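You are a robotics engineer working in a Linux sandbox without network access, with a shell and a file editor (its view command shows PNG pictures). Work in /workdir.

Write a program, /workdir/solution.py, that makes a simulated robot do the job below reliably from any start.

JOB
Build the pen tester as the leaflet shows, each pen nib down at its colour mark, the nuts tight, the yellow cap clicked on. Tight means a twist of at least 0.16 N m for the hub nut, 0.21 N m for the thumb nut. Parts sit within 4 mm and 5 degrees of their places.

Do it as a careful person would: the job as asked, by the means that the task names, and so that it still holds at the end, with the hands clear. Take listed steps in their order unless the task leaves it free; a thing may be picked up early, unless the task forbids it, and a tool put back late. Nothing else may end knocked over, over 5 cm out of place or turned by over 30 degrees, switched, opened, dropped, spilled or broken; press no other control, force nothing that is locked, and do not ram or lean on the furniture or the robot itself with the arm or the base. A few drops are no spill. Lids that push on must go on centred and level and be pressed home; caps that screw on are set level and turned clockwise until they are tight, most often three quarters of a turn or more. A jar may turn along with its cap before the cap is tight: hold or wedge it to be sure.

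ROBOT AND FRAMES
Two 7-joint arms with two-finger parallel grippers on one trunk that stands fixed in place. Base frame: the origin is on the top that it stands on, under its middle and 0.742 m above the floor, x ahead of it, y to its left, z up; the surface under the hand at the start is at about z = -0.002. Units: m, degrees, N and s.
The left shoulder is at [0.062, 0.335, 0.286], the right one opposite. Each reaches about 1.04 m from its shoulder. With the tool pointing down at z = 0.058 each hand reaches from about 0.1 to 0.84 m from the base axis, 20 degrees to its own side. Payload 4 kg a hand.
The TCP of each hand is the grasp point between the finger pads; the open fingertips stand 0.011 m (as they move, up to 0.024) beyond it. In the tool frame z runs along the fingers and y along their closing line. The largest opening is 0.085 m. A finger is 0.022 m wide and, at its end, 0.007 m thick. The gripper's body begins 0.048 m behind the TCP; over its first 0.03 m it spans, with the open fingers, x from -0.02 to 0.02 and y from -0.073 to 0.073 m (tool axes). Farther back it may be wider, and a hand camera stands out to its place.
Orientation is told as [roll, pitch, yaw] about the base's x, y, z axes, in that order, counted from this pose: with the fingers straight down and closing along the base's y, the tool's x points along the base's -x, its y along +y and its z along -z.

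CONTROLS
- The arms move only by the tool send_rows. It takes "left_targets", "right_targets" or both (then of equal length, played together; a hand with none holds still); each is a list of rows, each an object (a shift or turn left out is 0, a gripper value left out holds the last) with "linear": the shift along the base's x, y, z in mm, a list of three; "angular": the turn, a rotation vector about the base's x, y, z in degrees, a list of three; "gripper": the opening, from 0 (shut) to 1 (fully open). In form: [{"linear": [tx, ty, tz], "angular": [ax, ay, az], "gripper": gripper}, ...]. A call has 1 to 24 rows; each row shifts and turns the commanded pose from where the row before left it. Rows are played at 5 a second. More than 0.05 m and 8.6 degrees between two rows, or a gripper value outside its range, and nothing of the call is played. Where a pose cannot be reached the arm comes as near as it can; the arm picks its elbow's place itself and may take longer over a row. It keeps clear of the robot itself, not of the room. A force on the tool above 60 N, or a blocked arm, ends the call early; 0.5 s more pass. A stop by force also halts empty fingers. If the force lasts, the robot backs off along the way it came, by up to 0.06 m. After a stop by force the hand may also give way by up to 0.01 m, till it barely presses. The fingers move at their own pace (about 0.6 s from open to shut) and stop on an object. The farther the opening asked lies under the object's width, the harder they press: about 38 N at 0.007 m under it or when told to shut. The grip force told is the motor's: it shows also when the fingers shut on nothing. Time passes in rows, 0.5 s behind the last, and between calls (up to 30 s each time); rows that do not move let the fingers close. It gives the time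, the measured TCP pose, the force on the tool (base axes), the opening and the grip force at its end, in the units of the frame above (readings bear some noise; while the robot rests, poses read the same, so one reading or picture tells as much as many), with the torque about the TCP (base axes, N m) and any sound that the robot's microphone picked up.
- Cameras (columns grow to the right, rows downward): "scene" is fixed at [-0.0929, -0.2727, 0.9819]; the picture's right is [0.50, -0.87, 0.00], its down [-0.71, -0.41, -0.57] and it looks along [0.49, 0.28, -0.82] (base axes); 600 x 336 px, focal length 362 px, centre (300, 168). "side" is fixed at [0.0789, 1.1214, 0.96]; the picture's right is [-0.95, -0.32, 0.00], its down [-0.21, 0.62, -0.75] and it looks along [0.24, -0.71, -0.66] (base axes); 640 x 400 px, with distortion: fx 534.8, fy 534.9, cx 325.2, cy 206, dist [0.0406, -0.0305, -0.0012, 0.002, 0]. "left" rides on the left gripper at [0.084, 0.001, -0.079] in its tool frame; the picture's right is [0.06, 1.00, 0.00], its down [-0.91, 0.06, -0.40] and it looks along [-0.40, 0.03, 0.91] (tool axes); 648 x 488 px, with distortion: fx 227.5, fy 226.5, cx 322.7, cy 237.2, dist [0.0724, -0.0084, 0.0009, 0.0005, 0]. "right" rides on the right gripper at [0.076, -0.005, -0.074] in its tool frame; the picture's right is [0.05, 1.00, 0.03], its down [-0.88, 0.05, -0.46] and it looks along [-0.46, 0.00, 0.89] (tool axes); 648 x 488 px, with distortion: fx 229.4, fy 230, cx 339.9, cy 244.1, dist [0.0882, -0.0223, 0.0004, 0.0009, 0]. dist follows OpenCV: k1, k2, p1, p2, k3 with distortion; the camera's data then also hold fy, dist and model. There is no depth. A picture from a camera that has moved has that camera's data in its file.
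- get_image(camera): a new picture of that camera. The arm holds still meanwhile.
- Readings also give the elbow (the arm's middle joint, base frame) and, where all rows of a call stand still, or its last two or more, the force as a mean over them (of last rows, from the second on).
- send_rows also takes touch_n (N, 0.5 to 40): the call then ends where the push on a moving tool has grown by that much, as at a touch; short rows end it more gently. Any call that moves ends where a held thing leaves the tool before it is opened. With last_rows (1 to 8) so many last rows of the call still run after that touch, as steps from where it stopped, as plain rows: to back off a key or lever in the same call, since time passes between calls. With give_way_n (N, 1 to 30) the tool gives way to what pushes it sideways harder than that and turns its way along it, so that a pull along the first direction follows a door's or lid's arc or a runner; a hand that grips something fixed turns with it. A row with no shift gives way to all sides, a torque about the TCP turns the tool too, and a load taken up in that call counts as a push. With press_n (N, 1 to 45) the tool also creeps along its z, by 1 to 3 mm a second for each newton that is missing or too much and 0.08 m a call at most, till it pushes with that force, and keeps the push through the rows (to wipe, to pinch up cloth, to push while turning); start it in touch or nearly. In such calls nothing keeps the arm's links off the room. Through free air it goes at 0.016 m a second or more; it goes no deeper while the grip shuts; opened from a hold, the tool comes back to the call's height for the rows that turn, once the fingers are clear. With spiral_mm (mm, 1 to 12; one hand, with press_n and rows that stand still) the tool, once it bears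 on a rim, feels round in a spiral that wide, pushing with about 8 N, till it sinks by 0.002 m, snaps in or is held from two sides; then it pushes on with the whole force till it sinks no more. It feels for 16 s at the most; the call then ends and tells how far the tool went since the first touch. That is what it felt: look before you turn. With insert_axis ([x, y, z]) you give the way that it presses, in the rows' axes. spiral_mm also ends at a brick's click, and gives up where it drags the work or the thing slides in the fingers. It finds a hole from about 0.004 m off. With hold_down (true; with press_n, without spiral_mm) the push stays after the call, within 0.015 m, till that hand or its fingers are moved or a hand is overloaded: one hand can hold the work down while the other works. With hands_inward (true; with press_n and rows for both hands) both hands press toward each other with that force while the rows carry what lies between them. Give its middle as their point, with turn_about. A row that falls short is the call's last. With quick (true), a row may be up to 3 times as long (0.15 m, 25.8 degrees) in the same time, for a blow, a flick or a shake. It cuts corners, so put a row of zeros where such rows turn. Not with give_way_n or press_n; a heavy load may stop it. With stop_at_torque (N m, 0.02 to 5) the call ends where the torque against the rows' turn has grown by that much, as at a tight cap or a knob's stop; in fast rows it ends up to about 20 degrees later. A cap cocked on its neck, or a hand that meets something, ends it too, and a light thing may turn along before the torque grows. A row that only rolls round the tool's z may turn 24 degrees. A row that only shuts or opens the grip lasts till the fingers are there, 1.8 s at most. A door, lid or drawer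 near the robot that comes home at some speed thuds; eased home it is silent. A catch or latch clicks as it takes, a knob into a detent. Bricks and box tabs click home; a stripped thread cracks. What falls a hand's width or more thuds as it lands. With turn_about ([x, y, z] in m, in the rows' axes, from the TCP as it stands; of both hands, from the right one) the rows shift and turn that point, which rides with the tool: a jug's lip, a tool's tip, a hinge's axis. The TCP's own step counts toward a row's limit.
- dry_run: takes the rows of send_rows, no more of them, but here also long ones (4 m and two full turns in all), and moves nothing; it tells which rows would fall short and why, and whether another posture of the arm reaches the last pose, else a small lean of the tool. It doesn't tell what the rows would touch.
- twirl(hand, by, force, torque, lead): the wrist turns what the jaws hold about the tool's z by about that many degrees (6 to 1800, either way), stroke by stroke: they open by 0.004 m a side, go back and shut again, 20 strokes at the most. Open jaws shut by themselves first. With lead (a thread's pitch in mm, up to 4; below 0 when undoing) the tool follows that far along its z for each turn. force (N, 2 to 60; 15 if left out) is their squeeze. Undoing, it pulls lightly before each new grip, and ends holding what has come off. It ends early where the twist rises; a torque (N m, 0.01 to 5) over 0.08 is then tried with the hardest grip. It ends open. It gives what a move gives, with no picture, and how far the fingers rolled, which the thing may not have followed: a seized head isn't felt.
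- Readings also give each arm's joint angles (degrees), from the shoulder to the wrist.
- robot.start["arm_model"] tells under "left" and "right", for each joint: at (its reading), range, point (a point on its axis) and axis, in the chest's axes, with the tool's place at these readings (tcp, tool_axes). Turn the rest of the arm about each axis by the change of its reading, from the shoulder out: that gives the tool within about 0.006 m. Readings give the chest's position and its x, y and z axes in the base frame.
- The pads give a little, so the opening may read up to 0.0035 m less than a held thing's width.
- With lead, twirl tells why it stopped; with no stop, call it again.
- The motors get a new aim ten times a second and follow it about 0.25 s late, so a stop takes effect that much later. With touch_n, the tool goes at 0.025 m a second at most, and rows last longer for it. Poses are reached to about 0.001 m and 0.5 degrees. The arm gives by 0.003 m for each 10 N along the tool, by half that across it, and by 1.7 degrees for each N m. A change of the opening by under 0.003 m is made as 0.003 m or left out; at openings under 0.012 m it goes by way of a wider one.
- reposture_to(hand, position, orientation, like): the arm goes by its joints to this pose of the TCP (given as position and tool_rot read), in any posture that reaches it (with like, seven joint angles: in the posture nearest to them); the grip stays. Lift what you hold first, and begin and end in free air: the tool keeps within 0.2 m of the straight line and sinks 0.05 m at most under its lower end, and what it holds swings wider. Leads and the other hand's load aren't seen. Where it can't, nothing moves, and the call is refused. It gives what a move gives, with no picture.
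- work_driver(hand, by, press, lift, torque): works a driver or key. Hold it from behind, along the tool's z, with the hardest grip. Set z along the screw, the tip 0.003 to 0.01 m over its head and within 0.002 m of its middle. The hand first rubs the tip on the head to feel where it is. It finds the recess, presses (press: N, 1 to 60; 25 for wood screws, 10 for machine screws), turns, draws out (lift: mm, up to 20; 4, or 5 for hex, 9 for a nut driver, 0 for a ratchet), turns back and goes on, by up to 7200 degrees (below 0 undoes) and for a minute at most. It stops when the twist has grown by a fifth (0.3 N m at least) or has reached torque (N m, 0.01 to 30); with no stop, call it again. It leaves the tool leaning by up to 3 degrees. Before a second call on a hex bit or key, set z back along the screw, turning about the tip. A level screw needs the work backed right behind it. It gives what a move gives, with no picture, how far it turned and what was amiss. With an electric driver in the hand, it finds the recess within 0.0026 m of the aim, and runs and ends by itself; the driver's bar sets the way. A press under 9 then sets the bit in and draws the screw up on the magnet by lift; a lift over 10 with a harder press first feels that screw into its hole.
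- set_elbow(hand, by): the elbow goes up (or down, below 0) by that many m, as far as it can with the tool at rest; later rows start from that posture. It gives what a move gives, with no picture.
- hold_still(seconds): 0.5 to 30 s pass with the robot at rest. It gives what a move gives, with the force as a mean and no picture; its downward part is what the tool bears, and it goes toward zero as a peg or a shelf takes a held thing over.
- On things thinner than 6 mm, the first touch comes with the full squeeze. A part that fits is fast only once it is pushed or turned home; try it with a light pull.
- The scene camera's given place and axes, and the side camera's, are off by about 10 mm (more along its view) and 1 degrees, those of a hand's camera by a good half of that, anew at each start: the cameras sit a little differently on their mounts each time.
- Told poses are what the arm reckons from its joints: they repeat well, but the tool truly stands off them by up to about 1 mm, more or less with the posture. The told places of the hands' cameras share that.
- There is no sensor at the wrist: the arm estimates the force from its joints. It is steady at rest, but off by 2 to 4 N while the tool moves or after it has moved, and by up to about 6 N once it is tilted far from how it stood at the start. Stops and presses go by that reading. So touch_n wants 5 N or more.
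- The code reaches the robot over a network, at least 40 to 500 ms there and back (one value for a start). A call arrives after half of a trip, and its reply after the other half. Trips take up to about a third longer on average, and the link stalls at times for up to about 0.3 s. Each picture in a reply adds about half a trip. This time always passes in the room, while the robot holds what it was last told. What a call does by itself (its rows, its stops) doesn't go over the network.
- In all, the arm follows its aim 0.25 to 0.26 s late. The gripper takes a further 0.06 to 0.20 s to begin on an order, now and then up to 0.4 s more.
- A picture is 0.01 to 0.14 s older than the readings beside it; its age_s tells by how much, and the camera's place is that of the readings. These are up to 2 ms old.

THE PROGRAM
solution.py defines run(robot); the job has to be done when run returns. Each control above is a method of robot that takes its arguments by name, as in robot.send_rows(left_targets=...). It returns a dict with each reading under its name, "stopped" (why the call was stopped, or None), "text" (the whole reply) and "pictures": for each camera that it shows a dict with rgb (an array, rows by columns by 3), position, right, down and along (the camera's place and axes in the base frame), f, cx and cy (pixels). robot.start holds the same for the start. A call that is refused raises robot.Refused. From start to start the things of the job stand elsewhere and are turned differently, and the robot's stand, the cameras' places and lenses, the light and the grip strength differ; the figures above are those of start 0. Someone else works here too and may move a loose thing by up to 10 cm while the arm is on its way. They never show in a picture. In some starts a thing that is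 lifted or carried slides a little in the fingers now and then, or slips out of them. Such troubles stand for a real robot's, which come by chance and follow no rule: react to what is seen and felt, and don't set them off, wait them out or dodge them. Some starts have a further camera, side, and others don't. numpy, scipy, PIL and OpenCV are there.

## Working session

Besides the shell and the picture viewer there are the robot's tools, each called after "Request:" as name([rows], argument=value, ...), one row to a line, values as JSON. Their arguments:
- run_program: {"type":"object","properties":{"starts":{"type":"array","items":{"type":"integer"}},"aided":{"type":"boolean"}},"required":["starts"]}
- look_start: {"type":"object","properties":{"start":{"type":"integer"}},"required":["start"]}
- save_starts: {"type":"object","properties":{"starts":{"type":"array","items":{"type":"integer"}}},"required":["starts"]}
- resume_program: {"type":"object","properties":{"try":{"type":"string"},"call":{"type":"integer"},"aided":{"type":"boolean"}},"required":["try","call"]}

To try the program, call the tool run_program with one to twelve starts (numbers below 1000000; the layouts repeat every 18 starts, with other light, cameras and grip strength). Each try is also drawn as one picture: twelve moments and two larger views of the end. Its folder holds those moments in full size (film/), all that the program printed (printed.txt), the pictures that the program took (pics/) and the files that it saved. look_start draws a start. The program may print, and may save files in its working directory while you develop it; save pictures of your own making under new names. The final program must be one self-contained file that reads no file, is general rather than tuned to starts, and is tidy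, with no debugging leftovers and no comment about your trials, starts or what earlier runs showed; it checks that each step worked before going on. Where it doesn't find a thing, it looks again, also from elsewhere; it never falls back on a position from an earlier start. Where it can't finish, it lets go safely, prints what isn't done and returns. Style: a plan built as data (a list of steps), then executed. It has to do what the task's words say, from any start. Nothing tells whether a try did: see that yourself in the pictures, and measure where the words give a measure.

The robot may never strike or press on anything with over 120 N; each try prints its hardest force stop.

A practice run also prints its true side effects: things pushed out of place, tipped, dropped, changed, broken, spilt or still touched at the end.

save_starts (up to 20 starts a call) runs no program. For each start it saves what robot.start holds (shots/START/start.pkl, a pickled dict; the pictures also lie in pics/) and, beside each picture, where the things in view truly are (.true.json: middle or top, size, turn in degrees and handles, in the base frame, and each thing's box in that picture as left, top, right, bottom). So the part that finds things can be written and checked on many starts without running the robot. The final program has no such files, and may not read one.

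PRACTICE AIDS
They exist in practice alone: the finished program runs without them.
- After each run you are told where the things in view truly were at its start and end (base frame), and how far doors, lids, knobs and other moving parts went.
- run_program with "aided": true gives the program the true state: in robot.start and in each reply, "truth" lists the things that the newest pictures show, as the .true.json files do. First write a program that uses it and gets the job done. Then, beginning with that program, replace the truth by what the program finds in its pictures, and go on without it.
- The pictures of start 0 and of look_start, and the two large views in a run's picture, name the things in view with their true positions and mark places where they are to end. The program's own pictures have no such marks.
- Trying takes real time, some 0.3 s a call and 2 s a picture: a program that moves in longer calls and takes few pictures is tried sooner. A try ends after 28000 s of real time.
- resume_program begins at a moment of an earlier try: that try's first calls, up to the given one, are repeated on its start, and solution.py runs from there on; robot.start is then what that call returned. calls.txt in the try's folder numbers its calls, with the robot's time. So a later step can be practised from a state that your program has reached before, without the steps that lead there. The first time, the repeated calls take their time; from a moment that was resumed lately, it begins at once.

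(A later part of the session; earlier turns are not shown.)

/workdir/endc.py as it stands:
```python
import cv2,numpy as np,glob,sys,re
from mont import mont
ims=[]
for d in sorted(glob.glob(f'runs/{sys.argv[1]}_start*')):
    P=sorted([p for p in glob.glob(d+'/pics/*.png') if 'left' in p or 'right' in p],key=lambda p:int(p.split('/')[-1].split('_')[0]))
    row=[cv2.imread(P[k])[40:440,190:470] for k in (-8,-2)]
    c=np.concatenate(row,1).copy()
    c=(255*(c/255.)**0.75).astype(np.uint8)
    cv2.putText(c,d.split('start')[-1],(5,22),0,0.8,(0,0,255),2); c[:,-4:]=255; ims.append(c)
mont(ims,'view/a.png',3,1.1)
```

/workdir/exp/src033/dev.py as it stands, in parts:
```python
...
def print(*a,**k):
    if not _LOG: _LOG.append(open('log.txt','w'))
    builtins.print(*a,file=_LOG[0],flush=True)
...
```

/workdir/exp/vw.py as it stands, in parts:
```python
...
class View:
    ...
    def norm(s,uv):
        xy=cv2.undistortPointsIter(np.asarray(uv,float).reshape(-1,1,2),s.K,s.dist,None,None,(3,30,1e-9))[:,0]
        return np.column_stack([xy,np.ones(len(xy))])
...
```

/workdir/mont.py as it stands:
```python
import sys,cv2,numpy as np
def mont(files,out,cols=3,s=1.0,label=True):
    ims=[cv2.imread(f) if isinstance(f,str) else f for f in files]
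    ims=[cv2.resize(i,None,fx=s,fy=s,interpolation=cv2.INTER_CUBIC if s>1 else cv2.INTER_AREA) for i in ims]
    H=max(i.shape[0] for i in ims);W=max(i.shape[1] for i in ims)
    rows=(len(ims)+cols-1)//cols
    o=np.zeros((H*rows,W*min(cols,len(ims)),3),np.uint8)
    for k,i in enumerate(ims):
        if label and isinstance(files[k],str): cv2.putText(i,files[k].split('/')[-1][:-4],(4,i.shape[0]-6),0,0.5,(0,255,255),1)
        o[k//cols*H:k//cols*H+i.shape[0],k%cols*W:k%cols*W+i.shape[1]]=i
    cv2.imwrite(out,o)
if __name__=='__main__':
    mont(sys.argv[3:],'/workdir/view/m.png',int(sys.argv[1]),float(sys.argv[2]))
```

View /workdir/view/a.png

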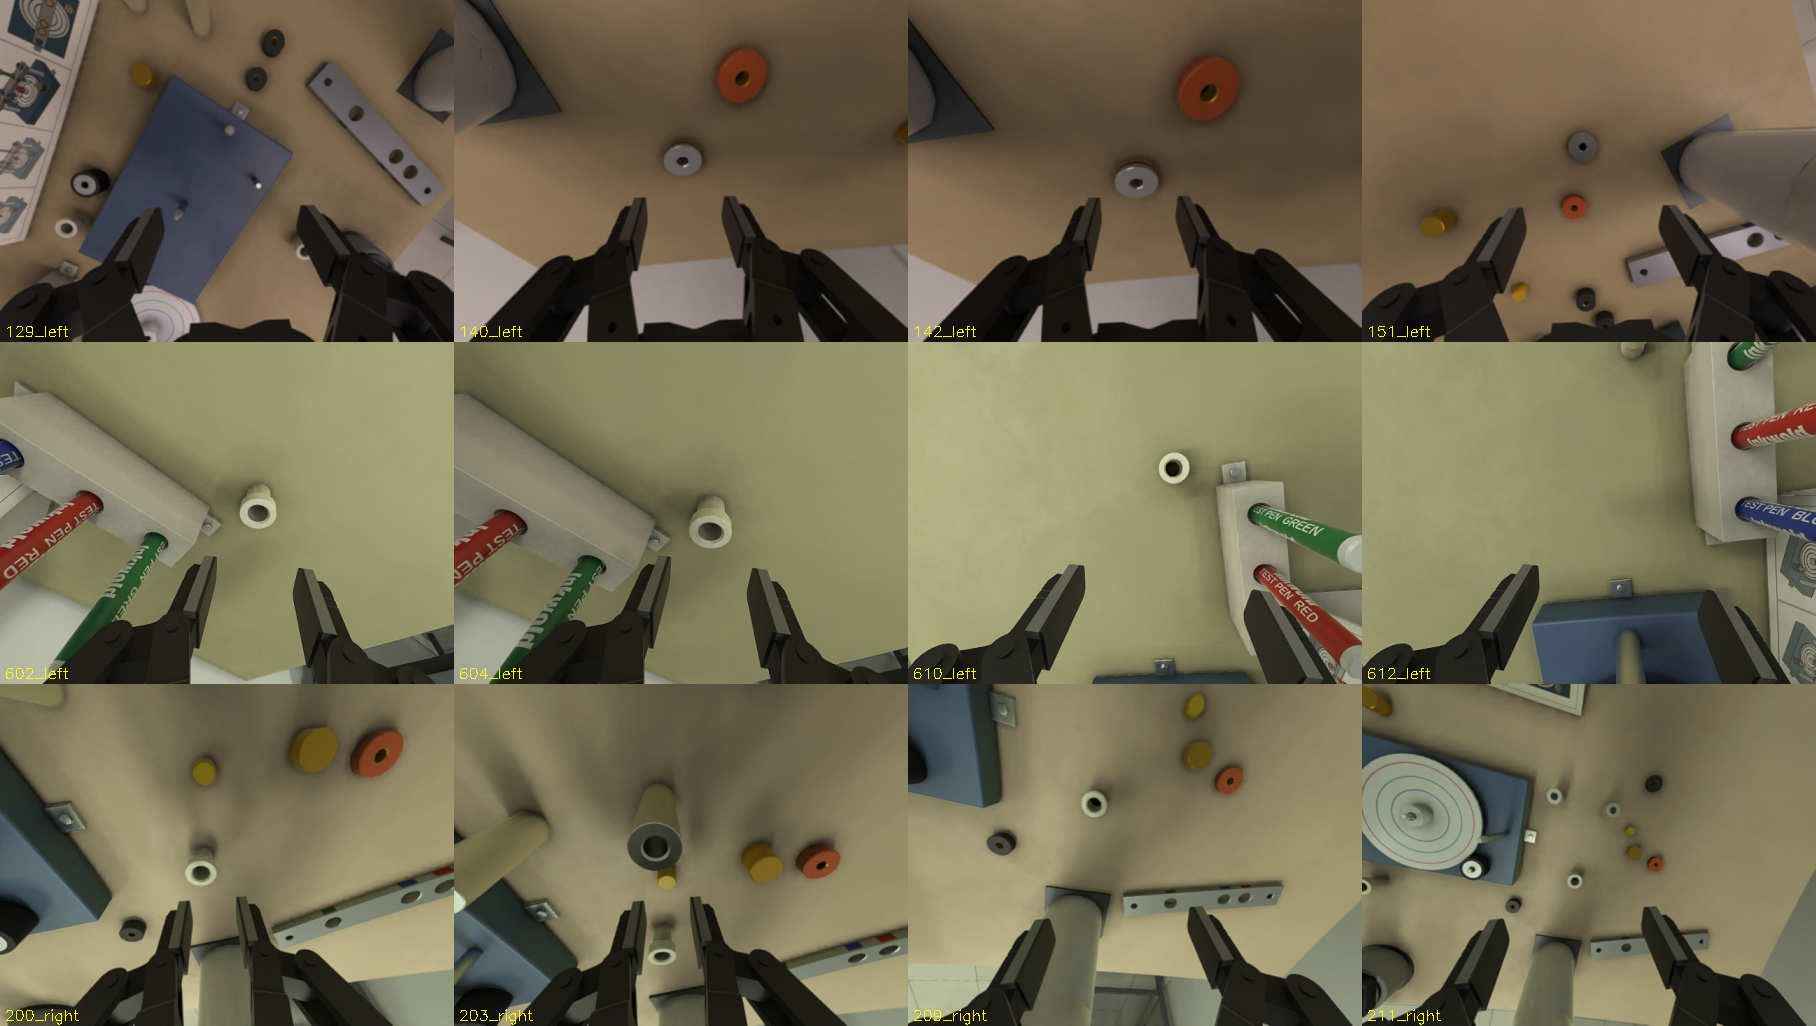

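Request:
run_program(starts=[122,123,124,125,126,127,128,129,130])

```text
start 122: the program ran to its end; ended at 1486 s after 830 calls; force stops 0; side effects: none; picture: runs/036_start122/film.png
truly, at the start (base frame, m): drive wheel middle [0.415, 0.199, 0.009], turned -13.0 degrees; thrust bearing middle [0.474, -0.104, 0.003], turned 141.0 degrees; test plate middle [0.09, 0.163, 0.008], turned 98.0 degrees; pillar middle [0.347, -0.386, 0.033], turned -54.0 degrees; pillar middle [0.378, -0.278, 0.033], turned 103.0 degrees; pen bridge middle [0.185, -0.08, 0.003], turned -84.0 degrees; guide bush middle [0.303, 0.578, 0.013], turned 133.0 degrees; test pen middle [0.383, 0.425, 0.067], turned -82.0 degrees; pen weight middle [0.347, -0.203, 0.008], turned 108.0 degrees; guide bush middle [0.416, 0.133, 0.013], turned -145.0 degrees; test pen middle [0.39, 0.374, 0.067], turned -82.0 degrees; pen weight middle [0.401, -0.056, 0.008], turned 70.0 degrees; guide bush middle [0.187, -0.315, 0.013], turned 113.0 degrees; test pen middle [0.376, 0.477, 0.067], turned -82.0 degrees; pen weight middle [0.174, 0.358, 0.008], turned -144.0 degrees; shaft cap middle [0.49, -0.175, 0.005], turned -173.0 degrees
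truly, at the end (base frame, m): drive wheel middle [0.257, 0.003, 0.042], turned -18.0 degrees; thrust bearing middle [0.311, 0.093, 0.036], turned 151.0 degrees; test plate middle [0.311, 0.093, 0.053], turned 56.0 degrees; pillar middle [0.328, -0.024, 0.066], turned 54.0 degrees; pillar middle [0.295, 0.21, 0.066], turned 142.0 degrees; pen bridge middle [0.311, 0.093, 0.107], turned -82.0 degrees; guide bush middle [0.301, 0.166, 0.106], turned 130.0 degrees; test pen middle [0.302, 0.166, 0.112], turned -174.0 degrees; pen weight middle [0.302, 0.167, 0.175], turned 105.0 degrees; guide bush middle [0.319, 0.037, 0.106], turned -110.0 degrees; test pen middle [0.306, 0.131, 0.112], turned -136.0 degrees; pen weight middle [0.321, 0.037, 0.175], turned 98.0 degrees; guide bush middle [0.306, 0.131, 0.106], turned 77.0 degrees; test pen middle [0.319, 0.037, 0.112], turned 145.0 degrees; pen weight middle [0.305, 0.132, 0.175], turned -176.0 degrees; shaft cap middle [0.257, 0.003, 0.063], turned -146.0 degrees
fit wheel at the shaft: the wheel is no longer where it was
The pen tester is built.

start 123: the program ran to its end; ended at 1506 s after 796 calls; force stops 0; side effects: none; picture: runs/036_start123/film.png
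truly, at the start (base frame, m): drive wheel middle [0.186, -0.061, 0.009], turned 85.0 degrees; thrust bearing middle [0.268, -0.446, 0.002], turned 77.0 degrees; test plate middle [0.231, 0.153, 0.008], turned -76.0 degrees; pillar middle [0.401, -0.337, 0.031], turned -42.0 degrees; pillar middle [0.3, -0.392, 0.031], turned 109.0 degrees; pen bridge middle [0.04, -0.528, 0.002], turned -136.0 degrees; guide bush middle [0.409, -0.435, 0.012], turned -115.0 degrees; test pen middle [0.452, 0.085, 0.065], turned -98.0 degrees; pen weight middle [0.385, 0.251, 0.008], turned -154.0 degrees; guide bush middle [0.155, -0.515, 0.012], turned -127.0 degrees; test pen middle [0.445, 0.034, 0.065], turned -98.0 degrees; pen weight middle [0.408, -0.259, 0.008], turned 41.0 degrees; guide bush middle [0.332, 0.272, 0.012], turned 4.0 degrees; test pen middle [0.46, 0.135, 0.065], turned -98.0 degrees; pen weight middle [0.327, -0.747, 0.008], turned -163.0 degrees; shaft cap middle [0.139, -0.307, 0.004], turned 49.0 degrees
truly, at the end (base frame, m): drive wheel middle [0.215, -0.284, 0.041], turned 46.0 degrees; thrust bearing middle [0.291, -0.215, 0.035], turned 179.0 degrees; test plate middle [0.292, -0.215, 0.051], turned -124.0 degrees; pillar middle [0.308, -0.099, 0.064], turned -1.0 degrees; pillar middle [0.275, -0.33, 0.064], turned 132.0 degrees; pen bridge middle [0.291, -0.215, 0.104], turned -99.0 degrees; guide bush middle [0.283, -0.269, 0.103], turned -55.0 degrees; test pen middle [0.302, -0.144, 0.109], turned -140.0 degrees; pen weight middle [0.296, -0.178, 0.171], turned 128.0 degrees; guide bush middle [0.297, -0.178, 0.103], turned -38.0 degrees; test pen middle [0.297, -0.178, 0.11], turned -149.0 degrees; pen weight middle [0.284, -0.27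, 0.171], turned 22.0 degrees; guide bush middle [0.302, -0.143, 0.103], turned -97.0 degrees; test pen middle [0.284, -0.269, 0.109], turned -87.0 degrees; pen weight middle [0.301, -0.145, 0.171], turned -52.0 degrees; shaft cap middle [0.215, -0.284, 0.061], turned 89.0 degrees
The pen tester is built.

start 124: the program ran to its end; ended at 1972 s after 929 calls; force stops 0; side effects: none; picture: runs/036_start124/film.png
truly, at the start (base frame, m): drive wheel middle [0.359, 0.431, 0.006], turned 51.0 degrees; thrust bearing middle [0.135, -0.048, -0.001], turned -10.0 degrees; test plate middle [0.504, 0.65, 0.005], turned 104.0 degrees; pillar middle [0.145, -0.266, 0.03], turned 141.0 degrees; pillar middle [0.334, 0.0, 0.03], turned 13.0 degrees; pen bridge middle [-0.034, 0.107, -0.001], turned 50.0 degrees; guide bush middle [0.073, 0.057, 0.006], turned -125.0 degrees; test pen middle [0.635, 0.296, 0.065], turned -137.0 degrees; pen weight middle [0.24, -0.041, 0.005], turned 163.0 degrees; guide bush middle [0.631, 0.419, 0.01], turned 108.0 degrees; test pen middle [0.595, 0.259, 0.065], turned -137.0 degrees; pen weight middle [0.702, 0.279, 0.005], turned 149.0 degrees; guide bush middle [0.176, -0.089, 0.01], turned -150.0 degrees; test pen middle [0.674, 0.333, 0.065], turned -137.0 degrees; pen weight middle [0.204, 0.248, 0.005], turned 55.0 degrees; shaft cap middle [-0.024, -0.109, 0.001], turned 75.0 degrees
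truly, at the end (base frame, m): drive wheel middle [0.214, 0.154, 0.04], turned -6.0 degrees; thrust bearing middle [0.323, 0.162, 0.033], turned 4.0 degrees; test plate middle [0.323, 0.162, 0.051], turned -13.0 degrees; pillar middle [0.233, 0.078, 0.064], turned 105.0 degrees; pillar middle [0.412, 0.246, 0.064], turned 35.0 degrees; pen bridge middle [0.322, 0.162, 0.107], turned -137.0 degrees; guide bush middle [0.378, 0.215, 0.106], turned -3.0 degrees; test pen middle [0.378, 0.215, 0.113], turned -125.0 degrees; pen weight middle [0.35, 0.187, 0.178], turned 166.0 degrees; guide bush middle [0.351, 0.189, 0.106], turned 111.0 degrees; test pen middle [0.351, 0.188, 0.113], turned -173.0 degrees; pen weight middle [0.38, 0.216, 0.178], turned 72.0 degrees; guide bush middle [0.28, 0.122, 0.106], turned -152.0 degrees; test pen middle [0.28, 0.122, 0.113], turned -153.0 degrees; pen weight middle [0.28, 0.121, 0.178], turned 38.0 degrees; shaft cap middle [0.214, 0.154, 0.062], turned -10.0 degrees
fit cap at the shaft: the cap is no longer where it was
fit green pen at the green mark: the pen slipped out of the fingers
The pen tester is built.

start 125: the program ran to its end; ended at 1400 s after 706 calls; force stops 0; side effects: none; picture: runs/036_start125/film.png
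truly, at the start (base frame, m): drive wheel middle [0.523, -0.32, 0.005], turned 169.0 degrees; thrust bearing middle [0.555, -0.75, -0.003], turned -165.0 degrees; test plate middle [0.261, 0.138, 0.004], turned -162.0 degrees; pillar middle [0.535, -0.579, 0.031], turned 167.0 degrees; pillar middle [0.369, -0.806, 0.031], turned -45.0 degrees; pen bridge middle [0.19, -0.681, -0.003], turned -124.0 degrees; guide bush middle [0.202, -0.158, 0.009], turned 91.0 degrees; test pen middle [0.417, 0.082, 0.069], turned -78.0 degrees; pen weight middle [0.128, 0.012, 0.004], turned -71.0 degrees; guide bush middle [0.175, -0.32, 0.009], turned 64.0 degrees; test pen middle [0.43, 0.025, 0.069], turned -78.0 degrees; pen weight middle [0.416, -0.666, 0.004], turned 20.0 degrees; guide bush middle [0.496, -0.157, 0.009], turned -153.0 degrees; test pen middle [0.404, 0.14, 0.069], turned -78.0 degrees; pen weight middle [0.156, -0.406, 0.004], turned -61.0 degrees; shaft cap middle [0.207, -0.239, -0.001], turned -95.0 degrees
truly, at the end (base frame, m): drive wheel middle [0.319, -0.36, 0.042], turned -178.0 degrees; thrust bearing middle [0.373, -0.255, 0.035], turned -123.0 degrees; test plate middle [0.372, -0.254, 0.054], turned 98.0 degrees; pillar middle [0.343, -0.125, 0.068], turned -161.0 degrees; pillar middle [0.401, -0.384, 0.068], turned 7.0 degrees; pen bridge middle [0.372, -0.254, 0.114], turned -77.0 degrees; guide bush middle [0.363, -0.213, 0.113], turned 83.0 degrees; test pen middle [0.354, -0.174, 0.121], turned -114.0 degrees; pen weight middle [0.365, -0.21, 0.192], turned 41.0 degrees; guide bush middle [0.354, -0.174, 0.113], turned -58.0 degrees; test pen middle [0.364, -0.212, 0.121], turned -126.0 degrees; pen weight middle [0.353, -0.176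, 0.192], turned 112.0 degrees; guide bush middle [0.386, -0.316, 0.113], turned 169.0 degrees; test pen middle [0.385, -0.316, 0.121], turned -164.0 degrees; pen weight middle [0.383, -0.316, 0.192], turned 2.0 degrees; shaft cap middle [0.319, -0.36, 0.065], turned -129.0 degrees
The pen tester is built.

start 126: the program ran to its end; ended at 1633 s after 870 calls; force stops 0; side effects: none; picture: runs/036_start126/film.png
truly, at the start (base frame, m): drive wheel middle [0.336, -0.368, 0.011], turned -31.0 degrees; thrust bearing middle [0.119, 0.151, 0.004], turned -176.0 degrees; test plate middle [0.376, 0.463, 0.01], turned -101.0 degrees; pillar middle [0.505, 0.193, 0.034], turned -71.0 degrees; pillar middle [0.4, -0.375, 0.034], turned -108.0 degrees; pen bridge middle [0.183, -0.106, 0.004], turned 77.0 degrees; guide bush middle [0.341, -0.142, 0.014], turned -175.0 degrees; test pen middle [0.552, 0.435, 0.069], turned -104.0 degrees; pen weight middle [0.432, -0.29, 0.01], turned 49.0 degrees; guide bush middle [0.283, -0.193, 0.014], turned 103.0 degrees; test pen middle [0.539, 0.384, 0.069], turned -104.0 degrees; pen weight middle [0.272, -0.12, 0.01], turned 172.0 degrees; guide bush middle [0.691, 0.347, 0.014], turned 107.0 degrees; test pen middle [0.561, 0.487, 0.069], turned -104.0 degrees; pen weight middle [0.538, 0.219, 0.01], turned -175.0 degrees; shaft cap middle [0.216, 0.178, 0.006], turned -28.0 degrees
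truly, at the end (base frame, m): drive wheel middle [0.276, 0.088, 0.044], turned 55.0 degrees; thrust bearing middle [0.362, 0.152, 0.037], turned 140.0 degrees; test plate middle [0.361, 0.153, 0.055], turned 176.0 degrees; pillar middle [0.391, 0.268, 0.068], turned -73.0 degrees; pillar middle [0.333, 0.037, 0.068], turned -102.0 degrees; pen bridge middle [0.362, 0.152, 0.109], turned -104.0 degrees; guide bush middle [0.348, 0.097, 0.108], turned -131.0 degrees; test pen middle [0.381, 0.225, 0.115], turned -107.0 degrees; pen weight middle [0.382, 0.223, 0.179], turned 112.0 degrees; guide bush middle [0.371, 0.189, 0.108], turned 134.0 degrees; test pen middle [0.372, 0.189, 0.115], turned -148.0 degrees; pen weight middle [0.372, 0.188, 0.179], turned -132.0 degrees; guide bush middle [0.38, 0.225, 0.108], turned 122.0 degrees; test pen middle [0.348, 0.097, 0.115], turned -177.0 degrees; pen weight middle [0.346, 0.097, 0.179], turned -178.0 degrees; shaft cap middle [0.277, 0.089, 0.065], turned -31.0 degrees
fit weight at the red mark: the weight slipped out of the fingers
The pen tester is built.

start 127: the program ran to its end; ended at 1479 s after 716 calls; force stops 0; side effects: none; picture: runs/036_start127/film.png
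truly, at the start (base frame, m): drive wheel middle [0.363, 0.503, 0.01], turned -149.0 degrees; thrust bearing middle [0.307, 0.066, 0.003], turned -165.0 degrees; test plate middle [0.222, 0.506, 0.009], turned 26.0 degrees; pillar middle [0.238, -0.166, 0.034], turned -133.0 degrees; pillar middle [0.595, -0.049, 0.034], turned -169.0 degrees; pen bridge middle [0.125, 0.096, 0.003], turned -96.0 degrees; guide bush middle [0.194, 0.711, 0.014], turned 60.0 degrees; test pen middle [0.418, 0.582, 0.07], turned -88.0 degrees; pen weight middle [0.182, 0.289, 0.009], turned 97.0 degrees; guide bush middle [0.601, -0.116, 0.014], turned -75.0 degrees; test pen middle [0.419, 0.528, 0.07], turned -88.0 degrees; pen weight middle [0.249, 0.051, 0.009], turned -81.0 degrees; guide bush middle [0.466, -0.236, 0.014], turned 149.0 degrees; test pen middle [0.416, 0.636, 0.07], turned -88.0 degrees; pen weight middle [0.388, -0.073, 0.009], turned -83.0 degrees; shaft cap middle [0.119, -0.129, 0.005], turned 93.0 degrees
truly, at the end (base frame, m): drive wheel middle [0.244, 0.174, 0.045], turned 143.0 degrees; thrust bearing middle [0.311, 0.261, 0.038], turned -134.0 degrees; test plate middle [0.311, 0.261, 0.055], turned -23.0 degrees; pillar middle [0.314, 0.138, 0.069], turned -130.0 degrees; pillar middle [0.308, 0.384, 0.069], turned -137.0 degrees; pen bridge middle [0.311, 0.261, 0.112], turned -88.0 degrees; guide bush middle [0.31, 0.3, 0.111], turned -80.0 degrees; test pen middle [0.309, 0.337, 0.117], turned -119.0 degrees; pen weight middle [0.314, 0.202, 0.183], turned 69.0 degrees; guide bush middle [0.313, 0.203, 0.111], turned -44.0 degrees; test pen middle [0.31, 0.3, 0.117], turned -158.0 degrees; pen weight middle [0.31, 0.299, 0.183], turned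 57.0 degrees; test pen middle [0.313, 0.203, 0.117], turned 162.0 degrees; pen weight middle [0.309, 0.336, 0.183], turned -11.0 degrees; shaft cap middle [0.244, 0.174, 0.066], turned 164.0 degrees; hub nut middle [0.311, 0.261, 0.075], turned -154.0 degrees
The pen tester is built.

start 128: the program ran to its end; ended at 1503 s after 686 calls; force stops 0; side effects: none; picture: runs/036_start128/film.png
truly, at the start (base frame, m): drive wheel middle [0.461, 0.003, 0.012], turned -7.0 degrees; thrust bearing middle [0.427, -0.138, 0.005], turned 96.0 degrees; test plate middle [0.111, 0.517, 0.011], turned -120.0 degrees; pillar middle [0.34, 0.105, 0.038], turned -3.0 degrees; pillar middle [0.44, 0.154, 0.038], turned -34.0 degrees; pen bridge middle [0.206, 0.004, 0.005], turned -98.0 degrees; guide bush middle [0.322, -0.083, 0.016], turned -111.0 degrees; test pen middle [0.468, 0.623, 0.078], turned -94.0 degrees; pen weight middle [0.178, 0.236, 0.011], turned 39.0 degrees; guide bush middle [0.572, 0.632, 0.016], turned -80.0 degrees; test pen middle [0.467, 0.563, 0.078], turned -94.0 degrees; pen weight middle [0.323, 0.554, 0.011], turned -17.0 degrees; guide bush middle [0.454, 0.842, 0.016], turned 123.0 degrees; test pen middle [0.473, 0.682, 0.078], turned -94.0 degrees; pen weight middle [0.103, -0.037, 0.011], turned 28.0 degrees; shaft cap middle [0.335, 0.044, 0.007], turned -107.0 degrees
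truly, at the end (base frame, m): drive wheel middle [0.249, 0.225, 0.05], turned -1.0 degrees; thrust bearing middle [0.331, 0.312, 0.042], turned -158.0 degrees; test plate middle [0.331, 0.312, 0.062], turned 175.0 degrees; pillar middle [0.32, 0.178, 0.076], turned 12.0 degrees; pillar middle [0.341, 0.447, 0.076], turned 11.0 degrees; pen bridge middle [0.331, 0.312, 0.123], turned -94.0 degrees; guide bush middle [0.334, 0.355, 0.122], turned -5.0 degrees; test pen middle [0.336, 0.396, 0.129], turned -107.0 degrees; pen weight middle [0.327, 0.25, 0.201], turned -6.0 degrees; guide bush middle [0.326, 0.249, 0.122], turned -94.0 degrees; test pen middle [0.335, 0.355, 0.129], turned -109.0 degrees; pen weight middle [0.337, 0.355, 0.201], turned -81.0 degrees; guide bush middle [0.337, 0.396, 0.122], turned 119.0 degrees; test pen middle [0.326, 0.249, 0.129], turned -158.0 degrees; pen weight middle [0.336, 0.396, 0.201], turned 114.0 degrees; shaft cap middle [0.248, 0.226, 0.073], turned -72.0 degrees
The pen tester is built.

start 129: the program ran to its end; ended at 1380 s after 703 calls; force stops 0; side effects: none; picture: runs/036_start129/film.png
truly, at the start (base frame, m): drive wheel middle [0.324, 0.025, 0.01], turned -153.0 degrees; thrust bearing middle [0.39, -0.021, 0.003], turned -128.0 degrees; test plate middle [0.229, 0.521, 0.009], turned 43.0 degrees; pillar middle [0.448, 0.015, 0.037], turned 69.0 degrees; pillar middle [0.288, 0.063, 0.037], turned 157.0 degrees; pen bridge middle [0.168, 0.008, 0.003], turned -94.0 degrees; guide bush middle [0.497, 0.674, 0.015], turned -78.0 degrees; test pen middle [0.458, 0.57, 0.076], turned -92.0 degrees; pen weight middle [0.163, 0.213, 0.009], turned 79.0 degrees; guide bush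 middle [0.306, 0.804, 0.015], turned -106.0 degrees; test pen middle [0.455, 0.511, 0.076], turned -92.0 degrees; guide bush middle [0.306, -0.228, 0.015], turned 48.0 degrees; test pen middle [0.46, 0.629, 0.076], turned -92.0 degrees; pen weight middle [0.055, 0.6, 0.009], turned 101.0 degrees; shaft cap middle [0.476, 0.191, 0.005], turned 130.0 degrees; hub nut middle [0.425, -0.258, 0.004], turned 158.0 degrees
truly, at the end (base frame, m): drive wheel middle [0.248, 0.167, 0.048], turned -156.0 degrees; thrust bearing middle [0.328, 0.256, 0.041], turned -130.0 degrees; test plate middle [0.327, 0.256, 0.06], turned -20.0 degrees; pillar middle [0.321, 0.121, 0.075], turned 70.0 degrees; pillar middle [0.333, 0.39, 0.075], turned -126.0 degrees; pen bridge middle [0.328, 0.256, 0.121], turned -93.0 degrees; guide bush middle [0.325, 0.192, 0.12], turned -150.0 degrees; test pen middle [0.332, 0.34, 0.128], turned -104.0 degrees; pen weight middle [0.324, 0.193, 0.199], turned 36.0 degrees; guide bush middle [0.332, 0.34, 0.12], turned -120.0 degrees; test pen middle [0.33, 0.299, 0.128], turned -96.0 degrees; pen weight middle [0.332, 0.299, 0.199], turned 7.0 degrees; guide bush middle [0.33, 0.299, 0.12], turned 95.0 degrees; test pen middle [0.325, 0.193, 0.128], turned -178.0 degrees; pen weight middle [0.333, 0.34, 0.199], turned 79.0 degrees; shaft cap middle [0.248, 0.166, 0.072], turned 128.0 degrees
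fit cap at the shaft: the cap is the other way round
The pen tester is built.

start 130: the program ran to its end; ended at 1662 s after 789 calls; force stops 0; side effects: none; picture: runs/036_start130/film.png
truly, at the start (base frame, m): drive wheel middle [0.552, 0.447, 0.009], turned 89.0 degrees; thrust bearing middle [0.558, -0.219, 0.002], turned 138.0 degrees; test plate middle [0.113, 0.174, 0.008], turned -74.0 degrees; pillar middle [0.484, -0.093, 0.033], turned 80.0 degrees; pillar middle [0.527, -0.497, 0.033], turned -168.0 degrees; pen bridge middle [0.317, -0.334, 0.002], turned -81.0 degrees; guide bush middle [0.482, -0.397, 0.013], turned 162.0 degrees; test pen middle [0.405, 0.321, 0.069], turned -79.0 degrees; pen weight middle [0.176, -0.235, 0.008], turned -138.0 degrees; guide bush middle [0.136, 0.378, 0.013], turned 45.0 degrees; test pen middle [0.415, 0.268, 0.069], turned -79.0 degrees; pen weight middle [0.659, -0.364, 0.008], turned 146.0 degrees; guide bush middle [0.543, -0.321, 0.013], turned -55.0 degrees; test pen middle [0.394, 0.373, 0.069], turned -79.0 degrees; pen weight middle [0.243, 0.27, 0.008], turned 95.0 degrees; shaft cap middle [0.45, -0.242, 0.004], turned 157.0 degrees
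truly, at the end (base frame, m): drive wheel middle [0.304, -0.109, 0.043], turned 53.0 degrees; thrust bearing middle [0.355, -0.014, 0.037], turned -160.0 degrees; test plate middle [0.354, -0.014, 0.054], turned -82.0 degrees; pillar middle [0.331, 0.106, 0.067], turned 112.0 degrees; pillar middle [0.378, -0.134, 0.067], turned -97.0 degrees; pen bridge middle [0.354, -0.014, 0.11], turned -79.0 degrees; guide bush middle [0.347, 0.024, 0.109], turned 162.0 degrees; test pen middle [0.339, 0.06, 0.115], turned -88.0 degrees; pen weight middle [0.364, -0.073, 0.18], turned -87.0 degrees; guide bush middle [0.339, 0.06, 0.109], turned -3.0 degrees; test pen middle [0.347, 0.024, 0.115], turned -150.0 degrees; pen weight middle [0.338, 0.059, 0.181], turned 147.0 degrees; guide bush middle [0.365, -0.071, 0.109], turned -55.0 degrees; test pen middle [0.365, -0.071, 0.115], turned 163.0 degrees; pen weight middle [0.348, 0.023, 0.18], turned 76.0 degrees; shaft cap middle [0.304, -0.11, 0.065], turned -152.0 degrees
fit wheel at the shaft: the wheel slipped out of the fingers
fit bush at the red mark: the arm was stopped on its way
The pen tester is built.
```

```bash
cd /workdir && python3 endc.py 036 && python3 - <<'E'
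import numpy as np
# end truth (mm): left pillar, right pillar, then the weights at the red, blue and green marks
T={113:[(295,217),(319,-41),(299,167),(302,127),(311,25)],114:[(368,399),(346,160),(365,351),(360,320),(350,223)],
115:[(327,169),(320,-92),(327,119),(323,83),(320,-24)],116:[(270,431),(295,176),(274,380),(280,346),(286,244)],
117:[(549,314),(362,132),(514,278),(487,253),(413,178)],118:[(328,26),(323,-209),(329,-18),(328,-52),(326,-148)],
119:[(334,-29),(368,-294),(341,-81),(346,-117),(361,-222)],120:[(320,162),(360,-71),(328,116),(332,85),(347,-11)],
121:[(356,356),(299,125),(345,313),(339,276),(314,187)],122:[(295,210),(328,-24),(302,167),(305,132),(321,37)],
123:[(308,-99),(275,-330),(301,-145),(296,-178),(284,-270)],124:[(412,246),(233,78),(380,216),(350,187),(280,121)],
125:[(343,-125),(401,-384),(353,-176),(365,-210),(383,-316)],126:[(391,268),(333,37),(382,223),(372,188),(346,97)],
127:[(308,384),(314,138),(309,336),(310,299),(314,202)],128:[(341,447),(320,178),(336,396),(337,355),(327,250)],
129:[(333,390),(321,121),(333,340),(332,299),(324,193)],130:[(331,106),(378,-134),(338,59),(348,23),(364,-73)]}
for s,p in T.items():
    p=np.array(p,float); m=p[:2].mean(0); u=(p[1]-p[0])/250
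    print(s,[float(np.linalg.norm(w-m-x*u).round(1)) for w,x in zip(p[2:],(-78,-40,59))],end='; ')
E
echo; md5sum solution.py runs/036_start130/solution.py runs/035_start113/solution.py; grep -A0 "#662 r" runs/032_start1048/log.txt | grep -o '\["right hand.*' | cut -c1-330
```

```text
113 [1.6, 2.6, 2.7]; 114 [3.3, 2.3, 1.8]; 115 [1.6, 3.2, 2.1]; 116 [3.1, 2.3, 2.5]; 117 [1.8, 1.8, 2.6]; 118 [1.9, 2.5, 2.0]; 119 [2.3, 2.1, 2.8]; 120 [2.2, 2.7, 2.9]; 121 [0.5, 2.8, 1.0]; 122 [1.3, 2.0, 1.9]; 123 [2.7, 0.9, 1.0]; 124 [2.3, 2.2, 1.4]; 125 [2.5, 3.8, 2.7]; 126 [2.5, 1.6, 2.5]; 127 [1.8, 1.4, 1.8]; 128 [1.1, 3.2, 1.8]; 129 [2.3, 3.1, 1.0]; 130 [2.6, 1.7, 2.8]; 
17e2d66bbadb2fc81f19a2542cae88bf  solution.py
17e2d66bbadb2fc81f19a2542cae88bf  runs/036_start130/solution.py
17e2d66bbadb2fc81f19a2542cae88bf  runs/035_start113/solution.py
```

View /workdir/view/a.png

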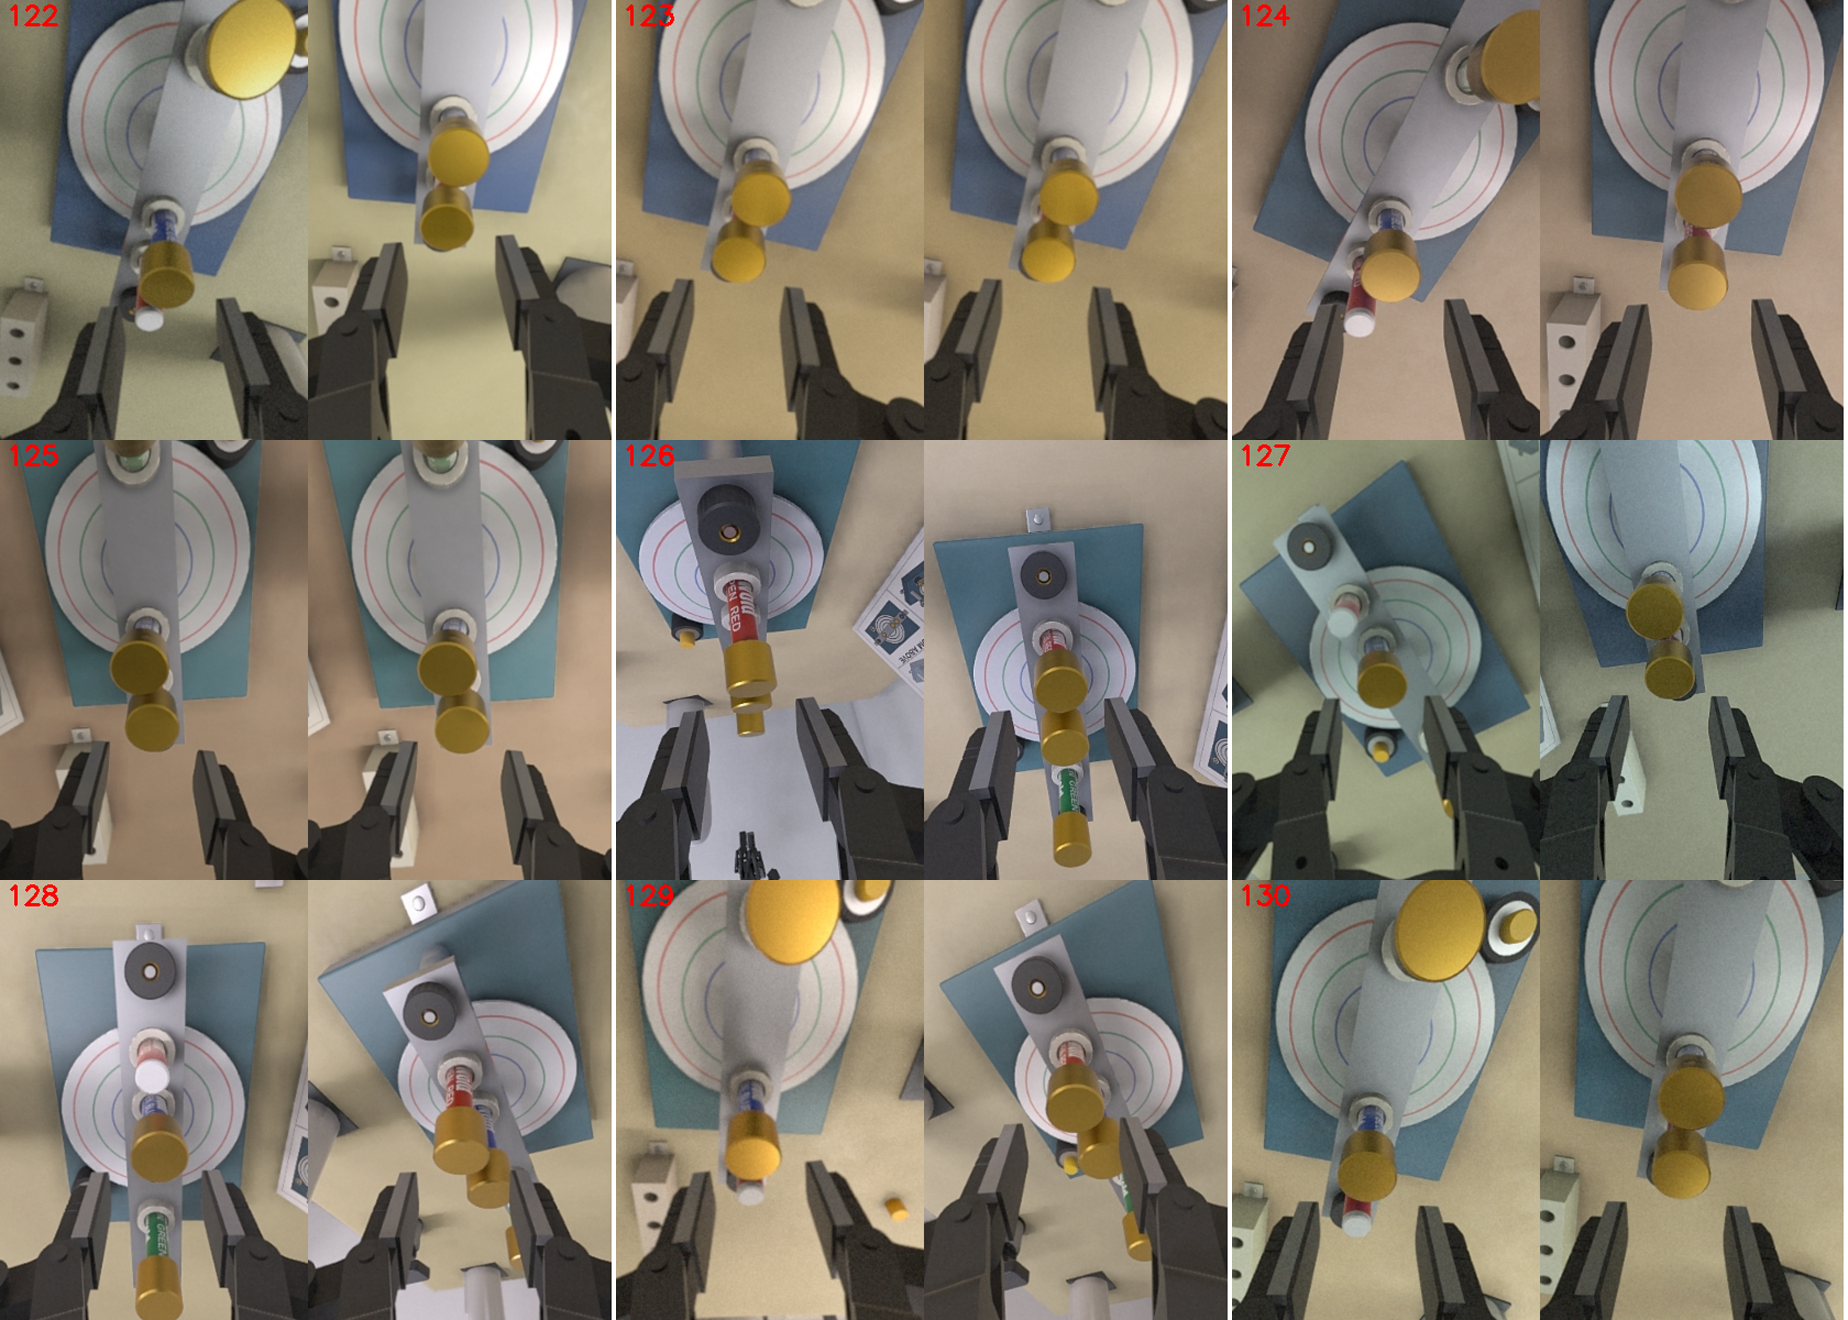

